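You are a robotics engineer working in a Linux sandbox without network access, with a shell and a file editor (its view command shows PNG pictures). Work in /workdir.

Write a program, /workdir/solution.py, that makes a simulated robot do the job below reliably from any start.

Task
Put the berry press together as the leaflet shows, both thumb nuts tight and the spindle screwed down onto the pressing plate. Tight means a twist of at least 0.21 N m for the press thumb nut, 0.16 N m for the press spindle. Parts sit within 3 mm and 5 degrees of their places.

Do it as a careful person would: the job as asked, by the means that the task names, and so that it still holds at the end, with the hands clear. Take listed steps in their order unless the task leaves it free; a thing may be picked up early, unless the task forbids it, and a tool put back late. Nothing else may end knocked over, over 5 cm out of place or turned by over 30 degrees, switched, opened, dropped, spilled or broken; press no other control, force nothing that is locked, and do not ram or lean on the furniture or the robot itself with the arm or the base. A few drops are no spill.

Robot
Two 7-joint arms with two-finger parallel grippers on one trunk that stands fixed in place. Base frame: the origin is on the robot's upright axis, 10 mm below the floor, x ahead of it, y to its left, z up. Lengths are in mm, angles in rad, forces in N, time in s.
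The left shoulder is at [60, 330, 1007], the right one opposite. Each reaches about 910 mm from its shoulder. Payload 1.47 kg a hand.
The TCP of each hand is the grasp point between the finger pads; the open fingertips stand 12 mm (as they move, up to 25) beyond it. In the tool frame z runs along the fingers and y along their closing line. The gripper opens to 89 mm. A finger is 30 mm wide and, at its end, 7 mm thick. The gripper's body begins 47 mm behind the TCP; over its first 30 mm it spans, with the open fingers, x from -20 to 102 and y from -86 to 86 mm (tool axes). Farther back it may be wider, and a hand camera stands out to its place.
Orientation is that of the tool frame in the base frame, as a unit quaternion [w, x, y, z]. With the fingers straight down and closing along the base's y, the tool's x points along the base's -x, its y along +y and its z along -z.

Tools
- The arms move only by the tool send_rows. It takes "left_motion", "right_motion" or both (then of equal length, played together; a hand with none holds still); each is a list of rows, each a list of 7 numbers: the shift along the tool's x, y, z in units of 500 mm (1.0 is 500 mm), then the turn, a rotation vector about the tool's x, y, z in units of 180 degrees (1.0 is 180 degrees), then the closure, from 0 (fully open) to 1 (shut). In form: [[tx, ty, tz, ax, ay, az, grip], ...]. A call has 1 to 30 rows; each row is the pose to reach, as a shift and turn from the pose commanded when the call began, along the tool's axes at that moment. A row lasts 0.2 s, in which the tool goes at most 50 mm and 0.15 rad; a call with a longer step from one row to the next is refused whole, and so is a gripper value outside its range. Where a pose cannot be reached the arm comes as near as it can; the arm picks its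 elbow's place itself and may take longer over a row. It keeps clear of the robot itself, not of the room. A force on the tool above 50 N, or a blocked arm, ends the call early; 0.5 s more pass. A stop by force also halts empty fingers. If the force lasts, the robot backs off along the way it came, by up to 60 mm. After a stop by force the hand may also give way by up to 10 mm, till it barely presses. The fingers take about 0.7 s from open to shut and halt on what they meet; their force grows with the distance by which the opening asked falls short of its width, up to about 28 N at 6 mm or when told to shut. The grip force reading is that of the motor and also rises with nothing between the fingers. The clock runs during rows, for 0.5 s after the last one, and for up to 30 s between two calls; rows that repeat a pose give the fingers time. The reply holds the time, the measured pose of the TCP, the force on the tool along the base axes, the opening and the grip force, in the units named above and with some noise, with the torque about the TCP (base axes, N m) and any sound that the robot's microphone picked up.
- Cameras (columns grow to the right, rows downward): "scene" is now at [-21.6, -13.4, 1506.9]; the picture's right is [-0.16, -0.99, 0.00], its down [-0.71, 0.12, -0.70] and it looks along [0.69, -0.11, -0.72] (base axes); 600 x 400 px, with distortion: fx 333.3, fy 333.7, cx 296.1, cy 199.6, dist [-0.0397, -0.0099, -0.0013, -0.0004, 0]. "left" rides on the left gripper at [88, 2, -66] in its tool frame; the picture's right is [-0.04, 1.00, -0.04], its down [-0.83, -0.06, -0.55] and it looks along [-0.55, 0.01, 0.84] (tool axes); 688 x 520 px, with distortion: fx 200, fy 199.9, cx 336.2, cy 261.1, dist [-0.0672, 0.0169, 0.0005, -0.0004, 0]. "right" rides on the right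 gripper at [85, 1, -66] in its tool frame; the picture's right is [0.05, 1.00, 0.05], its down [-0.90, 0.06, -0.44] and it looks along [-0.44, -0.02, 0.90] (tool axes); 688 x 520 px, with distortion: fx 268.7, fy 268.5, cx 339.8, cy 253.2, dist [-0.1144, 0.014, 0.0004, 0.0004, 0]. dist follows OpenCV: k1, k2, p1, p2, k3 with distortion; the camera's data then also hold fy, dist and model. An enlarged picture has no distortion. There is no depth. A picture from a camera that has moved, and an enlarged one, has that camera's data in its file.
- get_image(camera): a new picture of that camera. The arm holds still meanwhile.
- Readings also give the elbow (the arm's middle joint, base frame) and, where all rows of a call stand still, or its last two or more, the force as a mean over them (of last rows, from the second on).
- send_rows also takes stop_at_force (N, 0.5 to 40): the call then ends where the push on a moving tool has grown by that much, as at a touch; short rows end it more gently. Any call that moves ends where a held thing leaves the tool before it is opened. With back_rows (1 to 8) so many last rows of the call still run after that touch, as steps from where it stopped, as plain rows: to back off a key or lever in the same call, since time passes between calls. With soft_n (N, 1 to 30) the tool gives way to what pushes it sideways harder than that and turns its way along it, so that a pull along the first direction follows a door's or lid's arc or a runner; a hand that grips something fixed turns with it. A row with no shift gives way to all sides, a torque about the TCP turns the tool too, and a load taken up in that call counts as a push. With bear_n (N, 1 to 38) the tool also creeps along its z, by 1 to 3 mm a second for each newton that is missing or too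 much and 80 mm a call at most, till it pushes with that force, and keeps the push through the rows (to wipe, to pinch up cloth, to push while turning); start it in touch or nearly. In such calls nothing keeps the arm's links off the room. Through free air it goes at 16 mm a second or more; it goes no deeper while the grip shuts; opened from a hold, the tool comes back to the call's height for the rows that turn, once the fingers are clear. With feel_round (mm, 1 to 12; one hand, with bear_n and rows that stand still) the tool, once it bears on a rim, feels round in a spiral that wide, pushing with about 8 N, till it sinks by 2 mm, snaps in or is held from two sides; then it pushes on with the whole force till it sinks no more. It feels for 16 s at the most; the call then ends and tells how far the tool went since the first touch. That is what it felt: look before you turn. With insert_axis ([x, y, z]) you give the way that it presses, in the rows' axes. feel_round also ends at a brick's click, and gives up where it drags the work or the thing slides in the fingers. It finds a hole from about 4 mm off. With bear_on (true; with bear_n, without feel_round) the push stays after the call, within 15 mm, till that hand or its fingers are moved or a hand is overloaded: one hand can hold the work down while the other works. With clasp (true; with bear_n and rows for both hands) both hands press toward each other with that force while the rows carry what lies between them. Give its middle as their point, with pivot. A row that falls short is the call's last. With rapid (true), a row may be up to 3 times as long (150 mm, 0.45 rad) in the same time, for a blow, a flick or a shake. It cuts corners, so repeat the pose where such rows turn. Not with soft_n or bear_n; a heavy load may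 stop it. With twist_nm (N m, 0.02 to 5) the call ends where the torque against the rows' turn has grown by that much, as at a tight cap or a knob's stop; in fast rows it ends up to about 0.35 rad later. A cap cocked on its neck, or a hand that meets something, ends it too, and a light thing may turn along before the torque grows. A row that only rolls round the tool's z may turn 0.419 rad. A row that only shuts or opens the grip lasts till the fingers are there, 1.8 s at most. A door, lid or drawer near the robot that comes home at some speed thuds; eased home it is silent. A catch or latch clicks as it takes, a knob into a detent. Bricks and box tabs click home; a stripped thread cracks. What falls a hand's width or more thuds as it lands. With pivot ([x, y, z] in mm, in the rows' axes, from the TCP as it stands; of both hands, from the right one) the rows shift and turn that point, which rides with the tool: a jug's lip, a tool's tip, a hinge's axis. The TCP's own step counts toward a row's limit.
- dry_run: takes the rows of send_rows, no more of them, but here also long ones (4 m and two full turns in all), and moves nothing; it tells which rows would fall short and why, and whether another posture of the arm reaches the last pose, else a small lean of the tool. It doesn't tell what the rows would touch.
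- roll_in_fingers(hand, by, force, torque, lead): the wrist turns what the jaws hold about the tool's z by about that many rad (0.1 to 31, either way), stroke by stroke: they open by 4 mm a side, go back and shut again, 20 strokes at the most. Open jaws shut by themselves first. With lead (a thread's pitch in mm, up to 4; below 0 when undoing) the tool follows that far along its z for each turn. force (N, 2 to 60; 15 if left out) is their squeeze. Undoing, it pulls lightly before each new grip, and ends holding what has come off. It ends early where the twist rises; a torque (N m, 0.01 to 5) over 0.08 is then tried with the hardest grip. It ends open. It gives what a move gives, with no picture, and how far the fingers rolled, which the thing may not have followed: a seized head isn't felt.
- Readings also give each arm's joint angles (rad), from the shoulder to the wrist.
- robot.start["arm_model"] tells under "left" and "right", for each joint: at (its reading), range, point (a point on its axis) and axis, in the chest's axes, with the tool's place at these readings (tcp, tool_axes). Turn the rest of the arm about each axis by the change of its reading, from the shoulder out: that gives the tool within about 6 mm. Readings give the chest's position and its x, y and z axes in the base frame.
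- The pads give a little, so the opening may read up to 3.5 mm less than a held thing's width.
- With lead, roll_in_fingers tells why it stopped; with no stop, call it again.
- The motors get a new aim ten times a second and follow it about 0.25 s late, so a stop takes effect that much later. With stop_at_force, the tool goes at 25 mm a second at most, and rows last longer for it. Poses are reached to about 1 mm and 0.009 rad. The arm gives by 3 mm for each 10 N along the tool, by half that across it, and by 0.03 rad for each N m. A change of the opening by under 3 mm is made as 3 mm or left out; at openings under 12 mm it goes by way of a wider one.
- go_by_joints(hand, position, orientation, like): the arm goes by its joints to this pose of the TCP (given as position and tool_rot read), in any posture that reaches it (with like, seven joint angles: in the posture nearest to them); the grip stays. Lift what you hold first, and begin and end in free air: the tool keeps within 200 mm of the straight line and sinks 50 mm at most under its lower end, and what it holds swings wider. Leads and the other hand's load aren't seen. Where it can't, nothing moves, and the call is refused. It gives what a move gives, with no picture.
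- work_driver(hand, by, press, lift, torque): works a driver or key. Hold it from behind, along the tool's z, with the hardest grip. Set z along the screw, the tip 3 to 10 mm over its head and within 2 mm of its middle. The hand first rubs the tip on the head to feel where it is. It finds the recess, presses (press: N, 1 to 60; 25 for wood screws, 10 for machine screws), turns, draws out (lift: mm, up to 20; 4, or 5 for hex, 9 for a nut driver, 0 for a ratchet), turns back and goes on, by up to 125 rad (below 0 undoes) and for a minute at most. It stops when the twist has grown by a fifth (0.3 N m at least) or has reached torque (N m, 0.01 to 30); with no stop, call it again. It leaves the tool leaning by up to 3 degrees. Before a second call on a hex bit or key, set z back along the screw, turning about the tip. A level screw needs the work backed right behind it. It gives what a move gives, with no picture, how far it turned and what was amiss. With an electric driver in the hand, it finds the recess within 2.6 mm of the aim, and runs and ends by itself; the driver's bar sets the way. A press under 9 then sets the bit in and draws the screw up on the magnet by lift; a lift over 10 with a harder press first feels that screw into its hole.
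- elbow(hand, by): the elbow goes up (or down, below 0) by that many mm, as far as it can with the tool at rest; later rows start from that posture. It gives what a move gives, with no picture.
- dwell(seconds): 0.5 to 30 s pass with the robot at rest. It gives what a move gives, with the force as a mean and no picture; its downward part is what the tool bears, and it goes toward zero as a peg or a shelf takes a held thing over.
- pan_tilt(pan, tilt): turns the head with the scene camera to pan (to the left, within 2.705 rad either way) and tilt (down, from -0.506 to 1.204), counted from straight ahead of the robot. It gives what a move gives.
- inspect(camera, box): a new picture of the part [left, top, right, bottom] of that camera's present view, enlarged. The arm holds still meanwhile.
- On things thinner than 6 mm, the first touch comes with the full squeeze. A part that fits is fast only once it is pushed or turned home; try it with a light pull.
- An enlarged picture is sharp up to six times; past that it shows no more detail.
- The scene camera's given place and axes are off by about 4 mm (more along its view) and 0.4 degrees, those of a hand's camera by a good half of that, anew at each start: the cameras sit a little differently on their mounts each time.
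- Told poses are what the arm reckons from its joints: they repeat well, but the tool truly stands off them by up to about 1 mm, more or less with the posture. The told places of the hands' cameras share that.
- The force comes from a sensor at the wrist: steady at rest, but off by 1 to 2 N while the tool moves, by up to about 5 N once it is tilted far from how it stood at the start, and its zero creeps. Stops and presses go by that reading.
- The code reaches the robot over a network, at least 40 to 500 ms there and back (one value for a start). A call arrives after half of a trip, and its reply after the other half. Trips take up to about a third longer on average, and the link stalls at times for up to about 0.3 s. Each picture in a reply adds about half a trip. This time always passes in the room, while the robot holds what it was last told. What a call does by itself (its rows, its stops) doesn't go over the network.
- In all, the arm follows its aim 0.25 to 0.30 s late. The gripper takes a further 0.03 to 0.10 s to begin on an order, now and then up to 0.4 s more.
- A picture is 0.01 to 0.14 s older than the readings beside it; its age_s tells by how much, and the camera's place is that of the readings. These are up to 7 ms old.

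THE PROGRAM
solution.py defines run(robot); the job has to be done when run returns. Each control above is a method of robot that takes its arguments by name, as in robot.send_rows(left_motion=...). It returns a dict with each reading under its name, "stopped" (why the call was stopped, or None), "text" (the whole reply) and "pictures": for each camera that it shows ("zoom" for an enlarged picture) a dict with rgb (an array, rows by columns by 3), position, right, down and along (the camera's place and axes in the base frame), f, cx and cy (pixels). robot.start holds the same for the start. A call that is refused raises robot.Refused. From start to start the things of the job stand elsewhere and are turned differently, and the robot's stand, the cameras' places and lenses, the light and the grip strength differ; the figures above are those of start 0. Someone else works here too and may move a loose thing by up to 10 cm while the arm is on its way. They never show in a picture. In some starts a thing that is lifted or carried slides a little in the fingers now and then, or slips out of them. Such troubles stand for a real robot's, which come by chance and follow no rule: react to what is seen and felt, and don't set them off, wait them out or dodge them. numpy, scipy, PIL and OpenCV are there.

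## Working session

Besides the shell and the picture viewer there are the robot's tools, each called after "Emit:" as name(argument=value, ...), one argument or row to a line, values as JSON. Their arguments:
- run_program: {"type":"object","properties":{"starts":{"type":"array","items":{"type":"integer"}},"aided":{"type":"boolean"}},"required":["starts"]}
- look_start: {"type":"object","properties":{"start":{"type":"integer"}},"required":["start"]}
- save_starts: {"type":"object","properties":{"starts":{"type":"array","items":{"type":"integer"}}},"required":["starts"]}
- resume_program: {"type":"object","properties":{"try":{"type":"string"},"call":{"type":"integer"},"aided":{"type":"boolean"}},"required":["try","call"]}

Start 0 reads:
time: 0.0
left_position: [454.3, 663.6, 1079.5]
left_tool_rot: [0.0, 0.001, 1.0, 0.002]
left_wrist_force: [0.0, 0.0, 0.0]
left_torque: [0.0, 0.0, 0.0]
left_finger_gap: 88.8
left_gripper_force: 0.1
left_joint angles: [-0.466, 0.136, -0.258, 1.56, 0.031, 1.447, 2.414]
left_elbow: [133.9, 382.2, 1290.1]
right_position: [358.3, -156.9, 1120.7]
right_tool_rot: [0.0, 0.0, 1.0, -0.001]
right_wrist_force: [0.0, 0.0, 0.0]
right_torque: [0.0, 0.0, 0.0]
right_finger_gap: 88.8
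right_gripper_force: 0.2
right_joint angles: [1.065, -0.476, -0.391, 2.011, -0.176, 1.576, -2.429]
right_elbow: [32.9, -419.8, 1290.0]
chest position: [0.1, 0.1, 1007.1]
chest axes: [[1.0, 0.0, 0.0], [0.0, 1.0, 0.0], [0.0, 0.0, 1.0]]
head pan, tilt: [-0.164, 0.801]
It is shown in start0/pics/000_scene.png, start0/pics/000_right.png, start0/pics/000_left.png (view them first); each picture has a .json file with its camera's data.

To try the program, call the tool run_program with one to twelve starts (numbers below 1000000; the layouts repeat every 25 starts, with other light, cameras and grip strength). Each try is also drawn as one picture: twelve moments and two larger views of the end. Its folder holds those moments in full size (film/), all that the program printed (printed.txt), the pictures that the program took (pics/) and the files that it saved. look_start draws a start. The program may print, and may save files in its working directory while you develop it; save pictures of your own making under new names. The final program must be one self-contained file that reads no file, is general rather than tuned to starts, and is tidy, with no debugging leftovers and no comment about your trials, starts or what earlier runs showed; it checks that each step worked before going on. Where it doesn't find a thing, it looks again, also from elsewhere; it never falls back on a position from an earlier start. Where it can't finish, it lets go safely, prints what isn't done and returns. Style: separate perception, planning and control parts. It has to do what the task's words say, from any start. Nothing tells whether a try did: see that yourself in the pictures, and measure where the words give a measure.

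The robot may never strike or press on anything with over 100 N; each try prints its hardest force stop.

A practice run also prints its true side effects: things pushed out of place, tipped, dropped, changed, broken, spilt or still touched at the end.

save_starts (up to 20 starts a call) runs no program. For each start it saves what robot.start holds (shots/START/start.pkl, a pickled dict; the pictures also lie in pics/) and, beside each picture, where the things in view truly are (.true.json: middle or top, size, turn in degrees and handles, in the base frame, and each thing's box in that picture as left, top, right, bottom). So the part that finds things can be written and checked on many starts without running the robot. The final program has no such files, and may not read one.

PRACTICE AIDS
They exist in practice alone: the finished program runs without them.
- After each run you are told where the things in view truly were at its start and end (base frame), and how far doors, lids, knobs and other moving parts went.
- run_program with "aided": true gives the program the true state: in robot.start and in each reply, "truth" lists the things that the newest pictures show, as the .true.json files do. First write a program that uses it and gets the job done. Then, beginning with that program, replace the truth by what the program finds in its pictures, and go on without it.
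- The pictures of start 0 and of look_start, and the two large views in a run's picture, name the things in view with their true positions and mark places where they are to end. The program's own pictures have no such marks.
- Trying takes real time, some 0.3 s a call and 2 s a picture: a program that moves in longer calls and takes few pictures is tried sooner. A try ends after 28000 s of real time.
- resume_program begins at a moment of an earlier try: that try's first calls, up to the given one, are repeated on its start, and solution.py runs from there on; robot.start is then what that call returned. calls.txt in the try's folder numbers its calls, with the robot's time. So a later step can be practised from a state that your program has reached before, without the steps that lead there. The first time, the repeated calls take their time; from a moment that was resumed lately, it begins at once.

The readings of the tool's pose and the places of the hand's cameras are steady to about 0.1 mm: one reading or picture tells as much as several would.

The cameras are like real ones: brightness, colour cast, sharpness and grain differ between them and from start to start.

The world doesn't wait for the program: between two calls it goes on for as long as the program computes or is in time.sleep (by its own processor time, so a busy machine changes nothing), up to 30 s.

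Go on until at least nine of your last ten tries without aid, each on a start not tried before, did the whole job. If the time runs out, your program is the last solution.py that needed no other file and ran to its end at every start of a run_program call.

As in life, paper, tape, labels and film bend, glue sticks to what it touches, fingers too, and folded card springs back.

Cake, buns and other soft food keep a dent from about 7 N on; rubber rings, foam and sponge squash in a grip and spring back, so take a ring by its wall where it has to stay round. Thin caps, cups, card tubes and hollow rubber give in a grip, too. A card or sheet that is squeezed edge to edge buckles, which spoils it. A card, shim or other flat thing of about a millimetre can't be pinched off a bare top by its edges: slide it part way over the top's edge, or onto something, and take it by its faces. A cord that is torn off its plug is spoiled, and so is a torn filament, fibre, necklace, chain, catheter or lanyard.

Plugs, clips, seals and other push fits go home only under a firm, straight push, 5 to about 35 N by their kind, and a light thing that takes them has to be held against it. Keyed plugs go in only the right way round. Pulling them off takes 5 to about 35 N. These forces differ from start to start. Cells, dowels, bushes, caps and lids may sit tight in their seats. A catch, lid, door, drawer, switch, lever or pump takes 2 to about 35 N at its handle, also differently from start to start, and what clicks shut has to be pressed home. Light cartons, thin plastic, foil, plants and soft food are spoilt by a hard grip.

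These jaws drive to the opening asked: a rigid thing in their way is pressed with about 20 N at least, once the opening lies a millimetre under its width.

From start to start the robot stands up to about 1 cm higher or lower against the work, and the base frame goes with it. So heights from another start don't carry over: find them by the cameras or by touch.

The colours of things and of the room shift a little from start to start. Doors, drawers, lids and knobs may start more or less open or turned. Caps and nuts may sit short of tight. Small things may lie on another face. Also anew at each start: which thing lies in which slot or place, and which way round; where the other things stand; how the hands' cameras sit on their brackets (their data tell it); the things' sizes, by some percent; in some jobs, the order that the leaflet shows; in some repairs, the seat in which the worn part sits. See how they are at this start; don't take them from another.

```bash
cd /workdir; ls -laR . | head -50; cat start0/pics/*.json; nproc; free -g; python3 -c "import cv2, scipy, numpy; print(cv2.__version__, scipy.__version__, numpy.__version__)"
```

```text
.:
total 16
drwxr-xr-x  4 agent agent 4096 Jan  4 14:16 .
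drwxr-xr-x 22 root  root  4096 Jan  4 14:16 ..
drwxr-xr-x  2 agent agent 4096 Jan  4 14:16 pics
drwxr-xr-x  3 agent agent 4096 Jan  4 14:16 start0

./pics:
total 8
drwxr-xr-x 2 agent agent 4096 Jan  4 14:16 .
drwxr-xr-x 4 agent agent 4096 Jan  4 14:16 ..

./start0:
total 12
drwxr-xr-x 3 agent agent 4096 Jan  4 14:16 .
drwxr-xr-x 4 agent agent 4096 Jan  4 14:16 ..
drwxr-xr-x 2 agent agent 4096 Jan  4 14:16 pics

./start0/pics:
total 1420
drwxr-xr-x 2 agent agent   4096 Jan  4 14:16 .
drwxr-xr-x 3 agent agent   4096 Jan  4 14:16 ..
-rw-r--r-- 1 agent agent    270 Jan  1  1970 000_left.json
-rw-r--r-- 1 agent agent 560025 Jan  1  1970 000_left.png
-rw-r--r-- 1 agent agent    275 Jan  1  1970 000_right.json
-rw-r--r-- 1 agent agent 492465 Jan  1  1970 000_right.png
-rw-r--r-- 1 agent agent    277 Jan  1  1970 000_scene.json
-rw-r--r-- 1 agent agent 374863 Jan  1  1970 000_scene.png
{"position": [366.5, 665.4, 1144.8], "right": [0.0435, 0.998, 0.0455], "down": [0.834, -0.0613, 0.5483], "along": [0.55, 0.0141, -0.835], "f": 200.0, "cx": 336.2, "cy": 261.1, "fy": 199.9, "dist": [-0.0672, 0.0169, 0.0005, -0.0004, 0], "model": "radial", "age_s": 0.047}{"position": [273.8, -155.7, 1187.5], "right": [-0.0486, 0.9977, -0.0483], "down": [0.8952, 0.0649, 0.441], "along": [0.4431, -0.0218, -0.8962], "f": 268.7, "cx": 339.8, "cy": 253.2, "fy": 268.5, "dist": [-0.1144, 0.014, 0.0004, 0.0004, 0], "model": "radial", "age_s": 0.023}{"position": [-21.6, -13.4, 1506.9], "right": [-0.1641, -0.9865, 0.0], "down": [-0.708, 0.1178, -0.6963], "along": [0.6868, -0.1142, -0.7178], "f": 333.3, "cx": 296.1, "cy": 199.6, "fy": 333.7, "dist": [-0.0397, -0.0099, -0.0013, -0.0004, 0], "model": "radial", "age_s": 0.037}2
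               total        used        free      shared  buff/cache   available
Mem:               3           0           3           0           0           3
Swap:              0           0           0
4.12.0 1.16.1 2.3.5
```

View /workdir/start0/pics/000_scene.png

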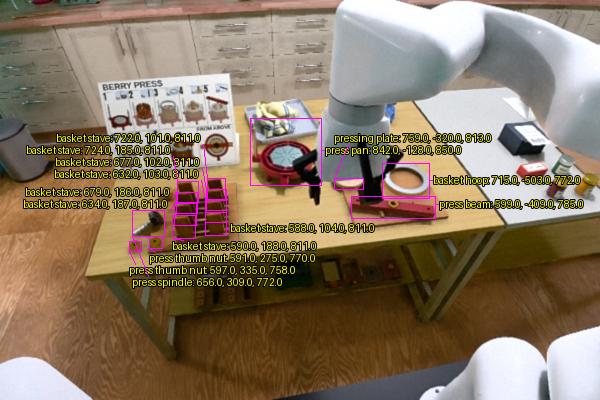

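View /workdir/start0/pics/000_right.png

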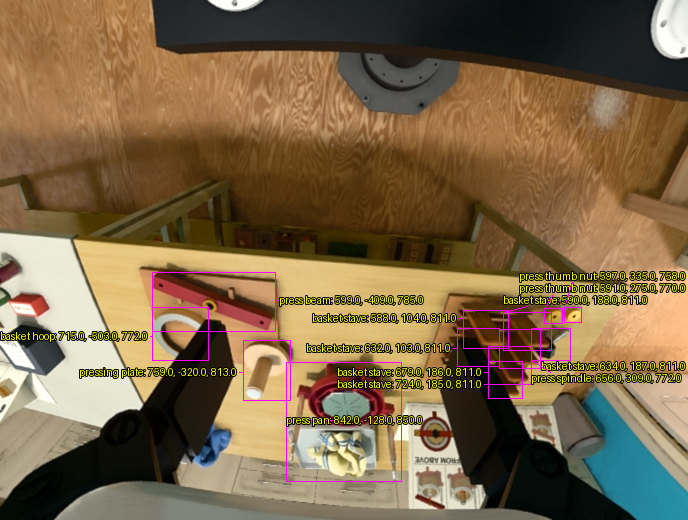

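View /workdir/start0/pics/000_left.png

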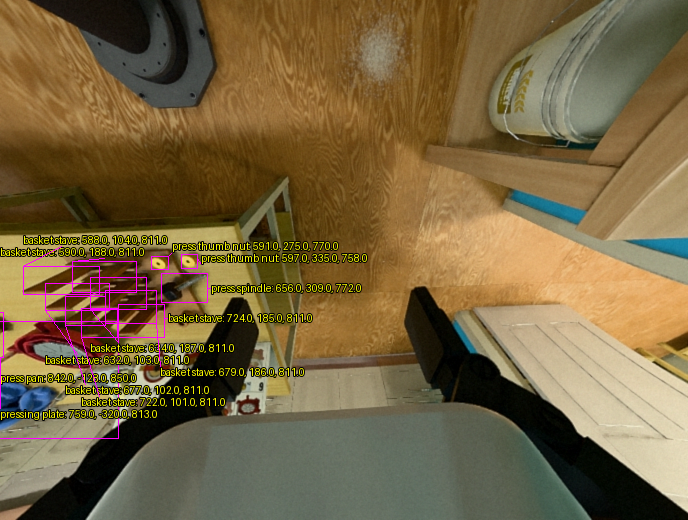

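Emit:
save_starts(
  starts=[0,1,2,3,4,5,6,7,8,9,10,11],
)

```text
shots/0: start.pkl, pics/000_scene.true.json, pics/000_right.true.json, pics/000_left.true.json
shots/1: start.pkl, pics/000_scene.true.json, pics/000_right.true.json, pics/000_left.true.json
shots/2: start.pkl, pics/000_scene.true.json, pics/000_right.true.json, pics/000_left.true.json
shots/3: start.pkl, pics/000_scene.true.json, pics/000_right.true.json, pics/000_left.true.json
shots/4: start.pkl, pics/000_scene.true.json, pics/000_right.true.json, pics/000_left.true.json
shots/5: start.pkl, pics/000_scene.true.json, pics/000_right.true.json, pics/000_left.true.json
shots/6: start.pkl, pics/000_scene.true.json, pics/000_right.true.json, pics/000_left.true.json
shots/7: start.pkl, pics/000_scene.true.json, pics/000_right.true.json, pics/000_left.true.json
shots/8: start.pkl, pics/000_scene.true.json, pics/000_right.true.json, pics/000_left.true.json
shots/9: start.pkl, pics/000_scene.true.json, pics/000_right.true.json, pics/000_left.true.json
shots/10: start.pkl, pics/000_scene.true.json, pics/000_right.true.json, pics/000_left.true.json
shots/11: start.pkl, pics/000_scene.true.json, pics/000_right.true.json, pics/000_left.true.json
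```

```bash
cd /workdir; ls -R shots | head -40; cat shots/0/pics/*scene*.true.json; python3 -c "
import pickle
d=pickle.load(open('shots/0/start.pkl','rb'))
for k,v in d.items():
    if k=='pictures':
        for c,p in v.items():
            print(c,{a:(b if a!='rgb' else b.shape) for a,b in p.items()})
    else: print(k,v)
"
```

```text
shots:
0
1
10
11
2
3
4
5
6
7
8
9

shots/0:
pics
start.pkl

shots/0/pics:
000_left.json
000_left.png
000_left.true.json
000_right.json
000_right.png
000_right.true.json
000_scene.json
000_scene.png
000_scene.true.json

shots/1:
pics
start.pkl

shots/1/pics:
000_left.json
000_left.png
000_left.true.json
000_right.json
000_right.png
000_right.true.json
{"time_s": 0.0, "things": [{"name": "press pan", "centre": [842.0, -128.0, 850.0], "size": [234.0, 206.0, 201.0], "yaw": -103.0, "tilt": 0, "foot_top_z": [750.0, 951.0], "box": [250, 118, 321, 185]}, {"name": "basket stave", "centre": [590.0, 188.0, 811.0], "size": [40.0, 10.0, 99.0], "yaw": 89.0, "tilt": 0, "foot_top_z": [762.0, 861.0], "box": [172, 215, 195, 238]}, {"name": "basket stave", "centre": [588.0, 104.0, 811.0], "size": [40.0, 10.0, 99.0], "yaw": 89.0, "tilt": 0, "foot_top_z": [762.0, 861.0], "box": [205, 212, 226, 235]}, {"name": "basket stave", "centre": [634.0, 187.0, 811.0], "size": [40.0, 10.0, 99.0], "yaw": 89.0, "tilt": 0, "foot_top_z": [762.0, 861.0], "box": [174, 203, 196, 225]}, {"name": "basket stave", "centre": [632.0, 103.0, 811.0], "size": [40.0, 10.0, 99.0], "yaw": 89.0, "tilt": 0, "foot_top_z": [762.0, 861.0], "box": [205, 200, 226, 222]}, {"name": "basket stave", "centre": [679.0, 186.0, 811.0], "size": [40.0, 10.0, 99.0], "yaw": -91.0, "tilt": 0, "foot_top_z": [762.0, 861.0], "box": [176, 192, 197, 213]}, {"name": "basket stave", "centre": [677.0, 102.0, 811.0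], "size": [40.0, 10.0, 99.0], "yaw": -91.0, "tilt": 0, "foot_top_z": [762.0, 861.0], "box": [206, 189, 226, 210]}, {"name": "basket stave", "centre": [724.0, 185.0, 811.0], "size": [40.0, 10.0, 99.0], "yaw": -91.0, "tilt": 0, "foot_top_z": [762.0, 861.0], "box": [177, 181, 198, 202]}, {"name": "basket stave", "centre": [722.0, 101.0, 811.0], "size": [40.0, 10.0, 99.0], "yaw": -91.0, "tilt": 0, "foot_top_z": [762.0, 861.0], "box": [207, 178, 225, 199]}, {"name": "basket hoop", "centre": [715.0, -503.0, 772.0], "size": [148.0, 148.0, 19.0], "yaw": -91.0, "tilt": 0, "foot_top_z": [763.0, 782.0], "box": [382, 163, 429, 198]}, {"name": "pressing plate", "centre": [759.0, -320.0, 813.0], "size": [103.0, 103.0, 100.0], "yaw": 143.0, "tilt": 0, "foot_top_z": [763.0, 862.0], "box": [334, 178, 363, 189]}, {"name": "press beam", "centre": [599.0, -409.0, 785.0], "size": [242.0, 32.0, 24.0], "yaw": -109.0, "tilt": 0, "foot_top_z": [774.0, 797.0], "box": [351, 196, 435, 218]}, {"name": "press thumb nut", "centre": [591.0, 275.0, 770.0], "size": [30.0, 30.0, 16.0], "yaw": -139.0, "tilt": 0, "foot_top_z": [762.0, 778.0], "box": [149, 236, 162, 248]}, {"name": "press thumb nut", "centre": [597.0, 335.0, 758.0], "size": [30.0, 30.0, 16.0], "yaw": -88.0, "tilt": 0, "foot_top_z": [750.0, 766.0], "box": [129, 241, 141, 251]}, {"name": "press spindle", "centre": [656.0, 309.0, 772.0], "size": [48.0, 48.0, 94.0], "yaw": 106.0, "tilt": 66, "foot_top_z": [732.0, 813.0], "box": [132, 210, 164, 236]}]}stopped None
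text time: 0.0
left_position: [454.3, 663.6, 1079.5]
left_tool_rot: [0.0, 0.001, 1.0, 0.002]
left_wrist_force: [0.0, 0.0, 0.0]
left_torque: [0.0, 0.0, 0.0]
left_finger_gap: 88.8
left_gripper_force: 0.1
left_joint angles: [-0.466, 0.136, -0.258, 1.56, 0.031, 1.447, 2.414]
left_elbow: [133.9, 382.2, 1290.1]
right_position: [358.3, -156.9, 1120.7]
right_tool_rot: [0.0, 0.0, 1.0, -0.001]
right_wrist_force: [0.0, 0.0, 0.0]
right_torque: [0.0, 0.0, 0.0]
right_finger_gap: 88.8
right_gripper_force: 0.2
right_joint angles: [1.065, -0.476, -0.391, 2.011, -0.176, 1.576, -2.429]
right_elbow: [32.9, -419.8, 1290.0]
chest position: [0.1, 0.1, 1007.1]
chest axes: [[1.0, 0.0, 0.0], [0.0, 1.0, 0.0], [0.0, 0.0, 1.0]]
head pan, tilt: [-0.164, 0.801]
time 0.0
left_position [454.3, 663.6, 1079.5]
left_tool_rot [0.0, 0.001, 1.0, 0.002]
left_wrist_force [0.0, 0.0, 0.0]
left_torque [0.0, 0.0, 0.0]
left_finger_gap 88.8
left_gripper_force 0.1
left_joint angles [-0.466, 0.136, -0.258, 1.56, 0.031, 1.447, 2.414]
left_elbow [133.9, 382.2, 1290.1]
right_position [358.3, -156.9, 1120.7]
right_tool_rot [0.0, 0.0, 1.0, -0.001]
right_wrist_force [0.0, 0.0, 0.0]
right_torque [0.0, 0.0, 0.0]
right_finger_gap 88.8
right_gripper_force 0.2
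right_joint angles [1.065, -0.476, -0.391, 2.011, -0.176, 1.576, -2.429]
right_elbow [32.9, -419.8, 1290.0]
chest position [0.1, 0.1, 1007.1]
chest axes [[1.0, 0.0, 0.0], [0.0, 1.0, 0.0], [0.0, 0.0, 1.0]]
head pan, tilt [-0.164, 0.801]
scene {'position': array([ -21.6,  -13.4, 1506.9]), 'right': array([-0.1641, -0.9865,  0.    ]), 'down': array([-0.708 ,  0.1178, -0.6963]), 'along': array([ 0.6868, -0.1142, -0.7178]), 'f': 333.3, 'cx': 296.1, 'cy': 199.6, 'fy': 333.7, 'dist': array([-0.0397, -0.0099, -0.0013, -0.0004,  0.    ]), 'model': 'radial', 'age_s': 0.037, 'rgb': (400, 600, 3)}
right {'position': array([ 273.8, -155.7, 1187.5]), 'right': array([-0.0486,  0.9977, -0.0483]), 'down': array([0.8952, 0.0649, 0.441 ]), 'along': array([ 0.4431, -0.0218, -0.8962]), 'f': 268.7, 'cx': 339.8, 'cy': 253.2, 'fy': 268.5, 'dist': array([-0.1144,  0.014 ,  0.0004,  0.0004,  0.    ]), 'model': 'radial', 'age_s': 0.023, 'rgb': (520, 688, 3)}
left {'position': array([ 366.5,  665.4, 1144.8]), 'right': array([0.0435, 0.998 , 0.0455]), 'down': array([ 0.834 , -0.0613,  0.5483]), 'along': array([ 0.55  ,  0.0141, -0.835 ]), 'f': 200.0, 'cx': 336.2, 'cy': 261.1, 'fy': 199.9, 'dist': array([-0.0672,  0.0169,  0.0005, -0.0004,  0.    ]), 'model': 'radial', 'age_s': 0.047, 'rgb': (520, 688, 3)}
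arm_model {'left': {'at': [-0.46583, 0.13579, -0.25796, 1.56015, 0.03176, 1.44775, 2.41449], 'range': [[-3.05433, 3.05433], [-2.02458, 2.05949], [-3.05433, 3.05433], [-0.05236, 3.15905], [-3.05433, 3.05433], [-1.65806, 3.10669], [-3.05433, 3.05433]], 'point': [[60.0, 330.0, 0.0], [60.0, 330.0, 0.0], [95.4, 347.8, 290.3], [134.4, 382.4, 283.4], [397.5, 612.2, 319.1], [397.5, 612.2, 319.1], [454.3, 663.0, 222.3]], 'axis': [[0.0, 0.0, -1.0], [-0.4491, 0.8935, 0.0], [-0.121, -0.0608, -0.9908], [-0.6601, 0.7504, 0.0345], [-0.7426, -0.6588, 0.1204], [-0.6633, 0.7483, 0.003], [0.0002, -0.0038, 1.0]], 'slides': [False, False, False, False, False, False, False], 'tcp': [454.3, 663.5, 72.5], 'tool_axes': [[-1.0, 0.0018, 0.0002], [0.0018, 1.0, 0.0038], [-0.0002, 0.0038, -1.0]]}, 'right': {'at': [1.065, -0.47665, -0.39183, 2.01132, -0.17663, 1.57656, -2.42967], 'range': [[-3.05433, 3.05433], [-2.02458, 2.05949], [-3.05433, 3.05433], [-0.05236, 3.15905], [-3.05433, 3.05433], [-1.65806, 3.10669], [-3.05433, 3.05433]], 'point': [[60.0, -330.0, 0.0], [60.0, -330.0, 0.0], [-5.1, -447.6, 260.3], [33.3, -419.6, 282.6], [301.1, -206.2, 360.5], [301.1, -206.2, 360.5], [358.6, -156.7, 263.4]], 'axis': [[0.0, 0.0, 1.0], [-0.8748, 0.4845, 0.0], [-0.2223, -0.4013, 0.8886], [-0.6441, 0.7446, 0.1752], [0.7568, 0.6536, 0.0046], [-0.6536, 0.7568, -0.0006], [-0.0004, -0.0012, -1.0]], 'slides': [False, False, False, False, False, False, False], 'tcp': [358.5, -156.8, 113.6], 'tool_axes': [[-1.0, -0.0005, 0.0004], [-0.0005, 1.0, -0.0012], [-0.0004, -0.0012, -1.0]]}}
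```

```bash
cd /workdir; cat > mont.py <<'E'
import sys, cv2, numpy as np
def mont(files, out, cols=3, w=None):
    ims=[cv2.imread(f) if isinstance(f,str) else f for f in files]
    if w: ims=[cv2.resize(i,(w,int(i.shape[0]*w/i.shape[1])),interpolation=cv2.INTER_AREA if w<i.shape[1] else cv2.INTER_CUBIC) for i in ims]
    H=max(i.shape[0] for i in ims); W=max(i.shape[1] for i in ims)
    rows=(len(ims)+cols-1)//cols
    M=np.zeros((rows*H,cols*W,3),np.uint8)
    for k,i in enumerate(ims):
        if i.ndim==2: i=cv2.cvtColor(i,cv2.COLOR_GRAY2BGR)
        M[k//cols*H:k//cols*H+i.shape[0],k%cols*W:k%cols*W+i.shape[1]]=i
    cv2.imwrite(out,M)
if __name__=='__main__':
    mont(sys.argv[4:],sys.argv[1],int(sys.argv[2]),int(sys.argv[3]) or None)
E
mkdir -p v; python3 mont.py v/a.png 3 0 shots/{1,2,3,4,5,6,7,8,9}/pics/000_scene.png
python3 - <<'E'
import json
for s in range(12):
    seen={}
    for c in ['scene','left','right']:
        for t in json.load(open(f'/workdir/shots/{s}/pics/000_{c}.true.json'))['things']:
            seen[(t['name'],tuple(t['centre']))]=t
    print('--',s)
    st=[t for t in seen.values() if t['name']=='basket stave']
    print('staves',len(st),st[0]['size'],st[0]['foot_top_z'],[(int(t['centre'][0]),int(t['centre'][1]),int(t['yaw'])) for t in st])
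    for t in seen.values():
        if t['name']!='basket stave': print('  ',t['name'][-9:],[int(x) for x in t['centre']],[int(x) for x in t['size']],t['yaw'],t['tilt'],[int(x) for x in t['foot_top_z']])
E
```

```text
-- 0
staves 8 [40.0, 10.0, 99.0] [762.0, 861.0] [(590, 188, 89), (588, 104, 89), (634, 187, 89), (632, 103, 89), (679, 186, -91), (677, 102, -91), (724, 185, -91), (722, 101, -91)]
   press pan [842, -128, 850] [234, 206, 201] -103.0 0 [750, 951]
   sket hoop [715, -503, 772] [148, 148, 19] -91.0 0 [763, 782]
   ing plate [759, -320, 813] [103, 103, 100] 143.0 0 [763, 862]
   ress beam [599, -409, 785] [242, 32, 24] -109.0 0 [774, 797]
   thumb nut [591, 275, 770] [30, 30, 16] -139.0 0 [762, 778]
   thumb nut [597, 335, 758] [30, 30, 16] -88.0 0 [750, 766]
   s spindle [656, 309, 772] [48, 48, 94] 106.0 66 [732, 813]
-- 1
staves 8 [37.0, 9.0, 93.0] [745.0, 837.0] [(567, 205, 92), (572, 126, -85), (592, 221, 93), (613, 128, 93), (650, 209, -87), (655, 131, -87), (692, 212, -87), (696, 133, -87)]
   press pan [880, -122, 828] [219, 193, 188] -89.0 0 [733, 922]
   sket hoop [756, -478, 754] [138, 138, 18] -89.0 0 [745, 763]
   ing plate [755, -323, 792] [96, 96, 93] -89.0 0 [745, 838]
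   ress beam [638, -434, 766] [226, 30, 22] -78.0 0 [755, 777]
   thumb nut [632, 365, 741] [28, 28, 15] -107.0 0 [734, 748]
   thumb nut [626, 265, 752] [28, 28, 15] -170.0 0 [745, 759]
   s spindle [766, 300, 754] [44, 44, 88] 168.0 86 [728, 779]
-- 2
staves 8 [39.0, 10.0, 97.0] [757.0, 853.0] [(560, 237, 94), (548, 141, 91), (603, 240, 94), (609, 158, 94), (646, 243, -86), (652, 161, -86), (690, 246, -86), (695, 164, -86)]
   press pan [776, -61, 843] [228, 201, 196] -78.0 0 [745, 941]
   sket hoop [744, -444, 767] [144, 144, 18] -86.0 0 [758, 776]
   ing plate [736, -278, 807] [100, 100, 97] -86.0 0 [758, 855]
   ress beam [612, -357, 780] [236, 31, 23] 94.0 0 [769, 792]
   thumb nut [730, 348, 764] [29, 29, 15] -8.0 0 [757, 772]
   thumb nut [562, 368, 753] [29, 29, 15] -73.0 0 [745, 761]
   s spindle [668, 395, 761] [46, 46, 92] -62.0 76 [727, 795]
-- 3
staves 8 [39.0, 10.0, 99.0] [743.0, 841.0] [(550, 76, 89), (548, -8, 89), (595, 75, -90), (593, -9, 89), (639, 74, -91), (637, -10, -91), (683, 73, -91), (682, -11, -91)]
   press pan [738, -233, 831] [233, 205, 200] -87.0 0 [731, 931]
   sket hoop [652, -586, 753] [147, 147, 19] -94.0 0 [743, 762]
   ing plate [666, -435, 793] [103, 103, 99] -94.0 0 [743, 843]
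   ress beam [523, -499, 766] [241, 32, 24] 88.0 0 [754, 777]
   thumb nut [577, 251, 739] [30, 30, 16] 173.0 0 [731, 747]
   thumb nut [642, 243, 739] [30, 30, 16] 105.0 0 [731, 747]
   s spindle [535, 163, 754] [47, 47, 94] 149.0 67 [713, 794]
   oop board [615, -517, 742] [284, 250, 23] -94.0 0 [731, 754]
-- 4
staves 8 [39.0, 10.0, 97.0] [742.0, 838.0] [(536, 213, 95), (544, 122, 95), (579, 216, 93), (586, 135, 95), (622, 220, -85), (630, 138, -85), (666, 224, -85), (673, 142, -85)]
   press pan [759, -95, 828] [228, 201, 196] -80.0 0 [730, 926]
   sket hoop [735, -464, 752] [144, 144, 18] -85.0 0 [743, 761]
   ing plate [723, -300, 792] [100, 100, 97] -85.0 0 [743, 840]
   ress beam [593, -418, 765] [236, 31, 23] 97.0 0 [754, 777]
   thumb nut [604, 265, 749] [29, 29, 15] -25.0 0 [742, 757]
   thumb nut [626, 345, 738] [29, 29, 15] 100.0 0 [730, 746]
   s spindle [533, 383, 746] [46, 46, 92] -156.0 76 [705, 787]
-- 5
staves 8 [38.0, 9.0, 95.0] [752.0, 846.0] [(603, 76, 76), (584, -2, 76), (645, 66, 76), (625, -12, -105), (686, 55, -104), (667, -23, -104), (727, 45, -104), (708, -33, -104)]
   press pan [756, -295, 836] [223, 197, 192] -101.0 0 [740, 932]
   sket hoop [551, -628, 762] [141, 141, 18] -108.0 0 [753, 771]
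   ing plate [630, -510, 801] [98, 98, 95] -124.0 0 [753, 848]
   ress beam [447, -528, 775] [231, 30, 23] -125.0 0 [764, 787]
   thumb nut [704, 207, 748] [28, 28, 15] 149.0 0 [740, 755]
   thumb nut [619, 232, 748] [28, 28, 15] -48.0 0 [740, 755]
   s spindle [829, 182, 756] [45, 45, 90] 15.0 76 [721, 790]
   oop board [533, -547, 752] [307, 250, 24] -108.0 0 [740, 764]
-- 6
staves 8 [37.0, 9.0, 92.0] [750.0, 843.0] [(592, 183, 91), (592, 104, 91), (633, 183, 91), (634, 104, 91), (675, 183, -89), (676, 105, -89), (716, 184, -89), (717, 105, -89)]
   press pan [822, -138, 833] [218, 192, 188] -89.0 0 [739, 927]
   sket hoop [730, -517, 760] [138, 138, 18] -96.0 0 [751, 769]
   ing plate [750, -347, 798] [96, 96, 93] -96.0 0 [751, 844]
   ress beam [626, -423, 772] [225, 30, 22] 91.0 0 [761, 783]
   thumb nut [678, 305, 747] [28, 28, 15] 72.0 0 [739, 754]
   thumb nut [721, 252, 758] [28, 28, 15] -43.0 0 [750, 765]
   s spindle [585, 281, 760] [44, 44, 88] 104.0 67 [718, 802]
-- 7
staves 8 [37.0, 9.0, 94.0] [745.0, 839.0] [(563, 145, 89), (579, 70, 89), (623, 149, 89), (621, 69, 89), (665, 148, -91), (664, 69, -91), (707, 148, -91), (706, 68, -91)]
   press pan [843, -185, 829] [221, 195, 190] -95.0 0 [734, 924]
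   sket hoop [717, -542, 754] [140, 140, 18] -88.0 0 [745, 763]
   ing plate [674, -394, 792] [97, 97, 94] -105.0 0 [745, 839]
   ress beam [599, -491, 766] [229, 30, 22] 106.0 0 [755, 777]
   thumb nut [706, 305, 741] [28, 28, 15] 18.0 0 [734, 749]
   thumb nut [613, 211, 752] [28, 28, 15] -144.0 0 [745, 760]
   s spindle [577, 304, 749] [45, 45, 89] 134.0 76 [716, 782]
-- 8
staves 8 [39.0, 10.0, 98.0] [760.0, 858.0] [(555, 89, 84), (546, 6, 84), (599, 85, 84), (571, -8, 86), (643, 80, -96), (634, -3, -96), (687, 75, -96), (678, -8, -96)]
   press pan [793, -232, 848] [232, 204, 199] -87.0 0 [748, 948]
   sket hoop [650, -590, 769] [146, 146, 19] -94.0 0 [760, 778]
   ing plate [664, -436, 809] [102, 102, 99] -94.0 0 [760, 858]
   ress beam [514, -532, 781] [240, 31, 24] 74.0 0 [769, 793]
   thumb nut [647, 145, 768] [29, 29, 16] -55.0 0 [760, 776]
   thumb nut [551, 236, 756] [29, 29, 16] 133.0 0 [748, 764]
   s spindle [537, 174, 771] [47, 47, 93] 133.0 66 [730, 811]
   oop board [613, -519, 759] [289, 252, 21] -94.0 0 [748, 769]
-- 9
staves 8 [37.0, 9.0, 93.0] [754.0, 847.0] [(596, 214, 91), (597, 135, 91), (638, 214, 91), (639, 135, 91), (680, 215, -89), (681, 136, -89), (722, 216, -89), (723, 136, -89)]
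   press pan [815, -90, 837] [220, 194, 189] -88.0 0 [743, 932]
   sket hoop [751, -451, 764] [139, 139, 18] -86.0 0 [755, 772]
   ing plate [775, -271, 802] [97, 97, 94] 173.0 0 [755, 848]
   ress beam [604, -389, 776] [227, 30, 22] 108.0 0 [765, 787]
   thumb nut [638, 367, 750] [28, 28, 15] -156.0 0 [743, 758]
   thumb nut [779, 367, 750] [28, 28, 15] 61.0 0 [743, 758]
   s spindle [744, 275, 798] [45, 45, 88] 119.0 0 [754, 842]
-- 10
staves 8 [37.0, 9.0, 92.0] [752.0, 844.0] [(548, 250, -94), (542, 166, 86), (590, 247, -94), (584, 169, -92), (631, 244, -94), (625, 166, -94), (673, 241, -94), (667, 162, -94)]
   press pan [781, -39, 834] [218, 192, 187] -72.0 0 [741, 928]
   sket hoop [736, -407, 761] [138, 138, 18] -84.0 0 [752, 769]
   ing plate [708, -268, 798] [96, 96, 93] 106.0 0 [752, 845]
   ress beam [589, -349, 770] [225, 30, 22] 81.0 3 [752, 787]
   thumb nut [537, 384, 748] [28, 28, 15] -77.0 0 [741, 755]
   thumb nut [520, 305, 750] [28, 28, 15] -80.0 25 [736, 765]
   s spindle [689, 427, 756] [44, 44, 88] -90.0 76 [716, 796]
   ave board [639, 229, 762] [231, 231, 43] -94.0 0 [741, 784]
-- 11
staves 8 [38.0, 10.0, 95.0] [752.0, 847.0] [(575, 47, 84), (566, -34, 84), (618, 42, 84), (609, -38, 84), (660, 37, -96), (651, -43, -96), (703, 32, -96), (694, -48, -96)]
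   press pan [809, -279, 837] [224, 198, 193] -93.0 0 [740, 933]
   sket hoop [634, -641, 761] [142, 142, 18] -96.0 0 [752, 770]
   ing plate [656, -471, 800] [99, 99, 96] -96.0 0 [752, 848]
   ress beam [493, -557, 770] [232, 30, 23] -122.0 4 [751, 788]
   thumb nut [658, 88, 759] [29, 29, 15] -177.0 0 [752, 767]
   thumb nut [571, 179, 748] [29, 29, 15] -149.0 0 [740, 756]
   s spindle [642, 230, 756] [46, 46, 90] -83.0 76 [718, 794]
   ave board [668, 22, 763] [238, 238, 45] -96.0 0 [740, 785]
```

View /workdir/v/a.png

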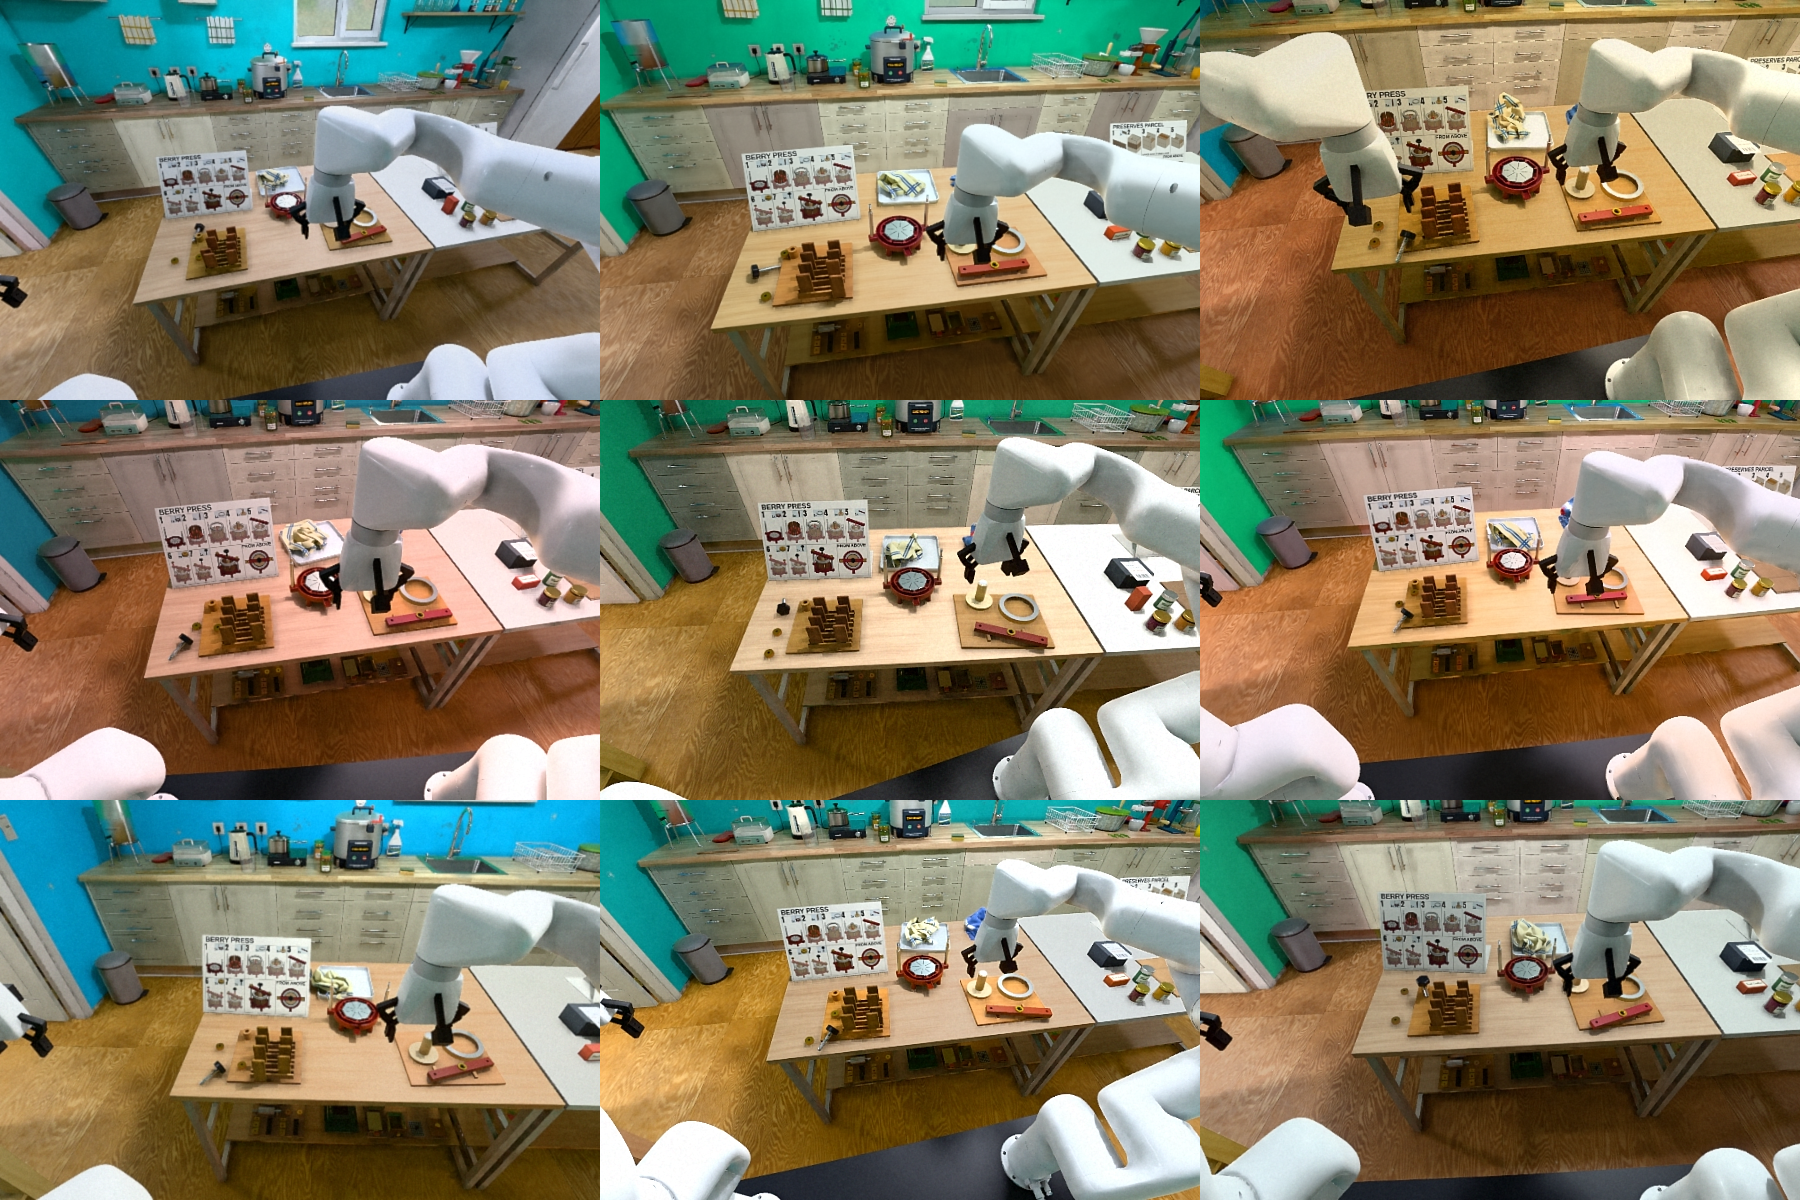

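```bash
cd /workdir; cat > solution.py <<'E'
import numpy as np, cv2
def run(robot):
    for i,b in enumerate([[95,70,240,170],[95,75,170,125],[165,70,240,125],[95,120,170,170],[165,118,240,170],[240,110,335,190],[160,170,245,250],[120,200,180,260],[345,150,450,230]]):
        r=robot.inspect(camera='scene',box=b)
        if i==0:
            print(r['text']); print({k:(v if k!='rgb' else v.shape) for k,v in r['pictures']['zoom'].items()})
            print(r.keys())
    print(dir(robot))
E
```

```text
(no output)
```

Emit:
run_program(
  starts=[0],
  aided=true,
)

```text
start 0: the program ran to its end; ended at 4 s after 9 calls; force stops 0; side effects: none; picture: runs/002_start0/film.png
truly, at the start (base frame, mm): press pan middle [842.0, -128.0, 850.0], turned -103.0 degrees; basket stave middle [590.0, 188.0, 811.0], turned 89.0 degrees; basket stave middle [588.0, 104.0, 811.0], turned 89.0 degrees; basket stave middle [634.0, 187.0, 811.0], turned 89.0 degrees; basket stave middle [632.0, 103.0, 811.0], turned 89.0 degrees; basket stave middle [679.0, 186.0, 811.0], turned -91.0 degrees; basket stave middle [677.0, 102.0, 811.0], turned -91.0 degrees; basket stave middle [724.0, 185.0, 811.0], turned -91.0 degrees; basket stave middle [722.0, 101.0, 811.0], turned -91.0 degrees; basket hoop middle [715.0, -503.0, 772.0], turned -91.0 degrees; pressing plate middle [759.0, -320.0, 813.0], turned 143.0 degrees; press beam middle [599.0, -409.0, 785.0], turned -109.0 degrees; press thumb nut middle [591.0, 275.0, 770.0], turned -139.0 degrees; press thumb nut middle [597.0, 335.0, 758.0], turned -88.0 degrees; press spindle middle [656.0, 309.0, 772.0], turned 106.0 degrees
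truly, at the end (base frame, mm): press pan middle [842.0, -128.0, 850.0], turned -103.0 degrees; basket stave middle [590.0, 188.0, 811.0], turned 89.0 degrees; basket stave middle [588.0, 104.0, 811.0], turned 89.0 degrees; basket stave middle [634.0, 187.0, 811.0], turned 89.0 degrees; basket stave middle [632.0, 103.0, 811.0], turned 89.0 degrees; basket stave middle [679.0, 186.0, 811.0], turned -91.0 degrees; basket stave middle [677.0, 102.0, 811.0], turned -91.0 degrees; basket stave middle [724.0, 185.0, 811.0], turned -91.0 degrees; basket stave middle [722.0, 101.0, 811.0], turned -91.0 degrees; basket hoop middle [715.0, -503.0, 772.0], turned -91.0 degrees; pressing plate middle [759.0, -320.0, 813.0], turned 143.0 degrees; press beam middle [599.0, -409.0, 785.0], turned -109.0 degrees; press thumb nut middle [591.0, 275.0, 770.0], turned -139.0 degrees; press thumb nut middle [597.0, 335.0, 758.0], turned -88.0 degrees; press spindle middle [656.0, 309.0, 772.0], turned 106.0 degrees
3.86 times; it has an f, cx and cy of its own
{'position': array([ -21.6,  -13.4, 1506.9]), 'right': array([-0.1641, -0.9865,  0.    ]), 'down': array([-0.708 ,  0.1178, -0.6963]), 'along': array([ 0.6868, -0.1142, -0.7178]), 'f': 1284.9, 'cx': 804.6, 'cy': 509.7, 'age_s': 0.031, 'rgb': (396, 600, 3)}
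dict_keys(['stopped', 'text', '3.86 times; it has an f, cx and cy of its own', 'truth', 'pictures'])
['Refused', '__class__', '__copy__', '__deepcopy__', '__delattr__', '__dict__', '__dir__', '__doc__', '__eq__', '__firstlineno__', '__format__', '__ge__', '__getattr__', '__getattribute__', '__getstate__', '__gt__', '__hash__', '__init__', '__init_subclass__', '__le__', '__lt__', '__module__', '__ne__', '__new__', '__reduce__', '__reduce_ex__', '__repr__', '__setattr__', '__sizeof__', '__static_attributes__', '__str__', '__subclasshook__', '__weakref__', '_answer', '_n', 'start']
```

```bash
cd /workdir; ls -R runs | head -50; python3 mont.py v/a.png 2 900 runs/002_start0/pics/00{2,3,4,5}*.png;  python3 mont.py v/b.png 2 900 runs/002_start0/pics/00{6,7,8,9}*.png
```

```text
runs:
002_start0

runs/002_start0:
calls.txt
film
film.png
pics
printed.txt
solution.py

runs/002_start0/film:
00_0s.png
01_0s.png
02_0s.png
03_0s.png
04_0s.png
05_0s.png
06_4s.png
07_4s.png
08_4s.png
09_4s.png
10_4s.png
11_4s.png

runs/002_start0/pics:
000_left.json
000_left.png
000_right.json
000_right.png
000_scene.json
000_scene.png
001_zoom.json
001_zoom.png
002_zoom.json
002_zoom.png
003_zoom.json
003_zoom.png
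004_zoom.json
004_zoom.png
005_zoom.json
005_zoom.png
006_zoom.json
006_zoom.png
007_zoom.json
007_zoom.png
008_zoom.json
008_zoom.png
009_zoom.json
009_zoom.png
```

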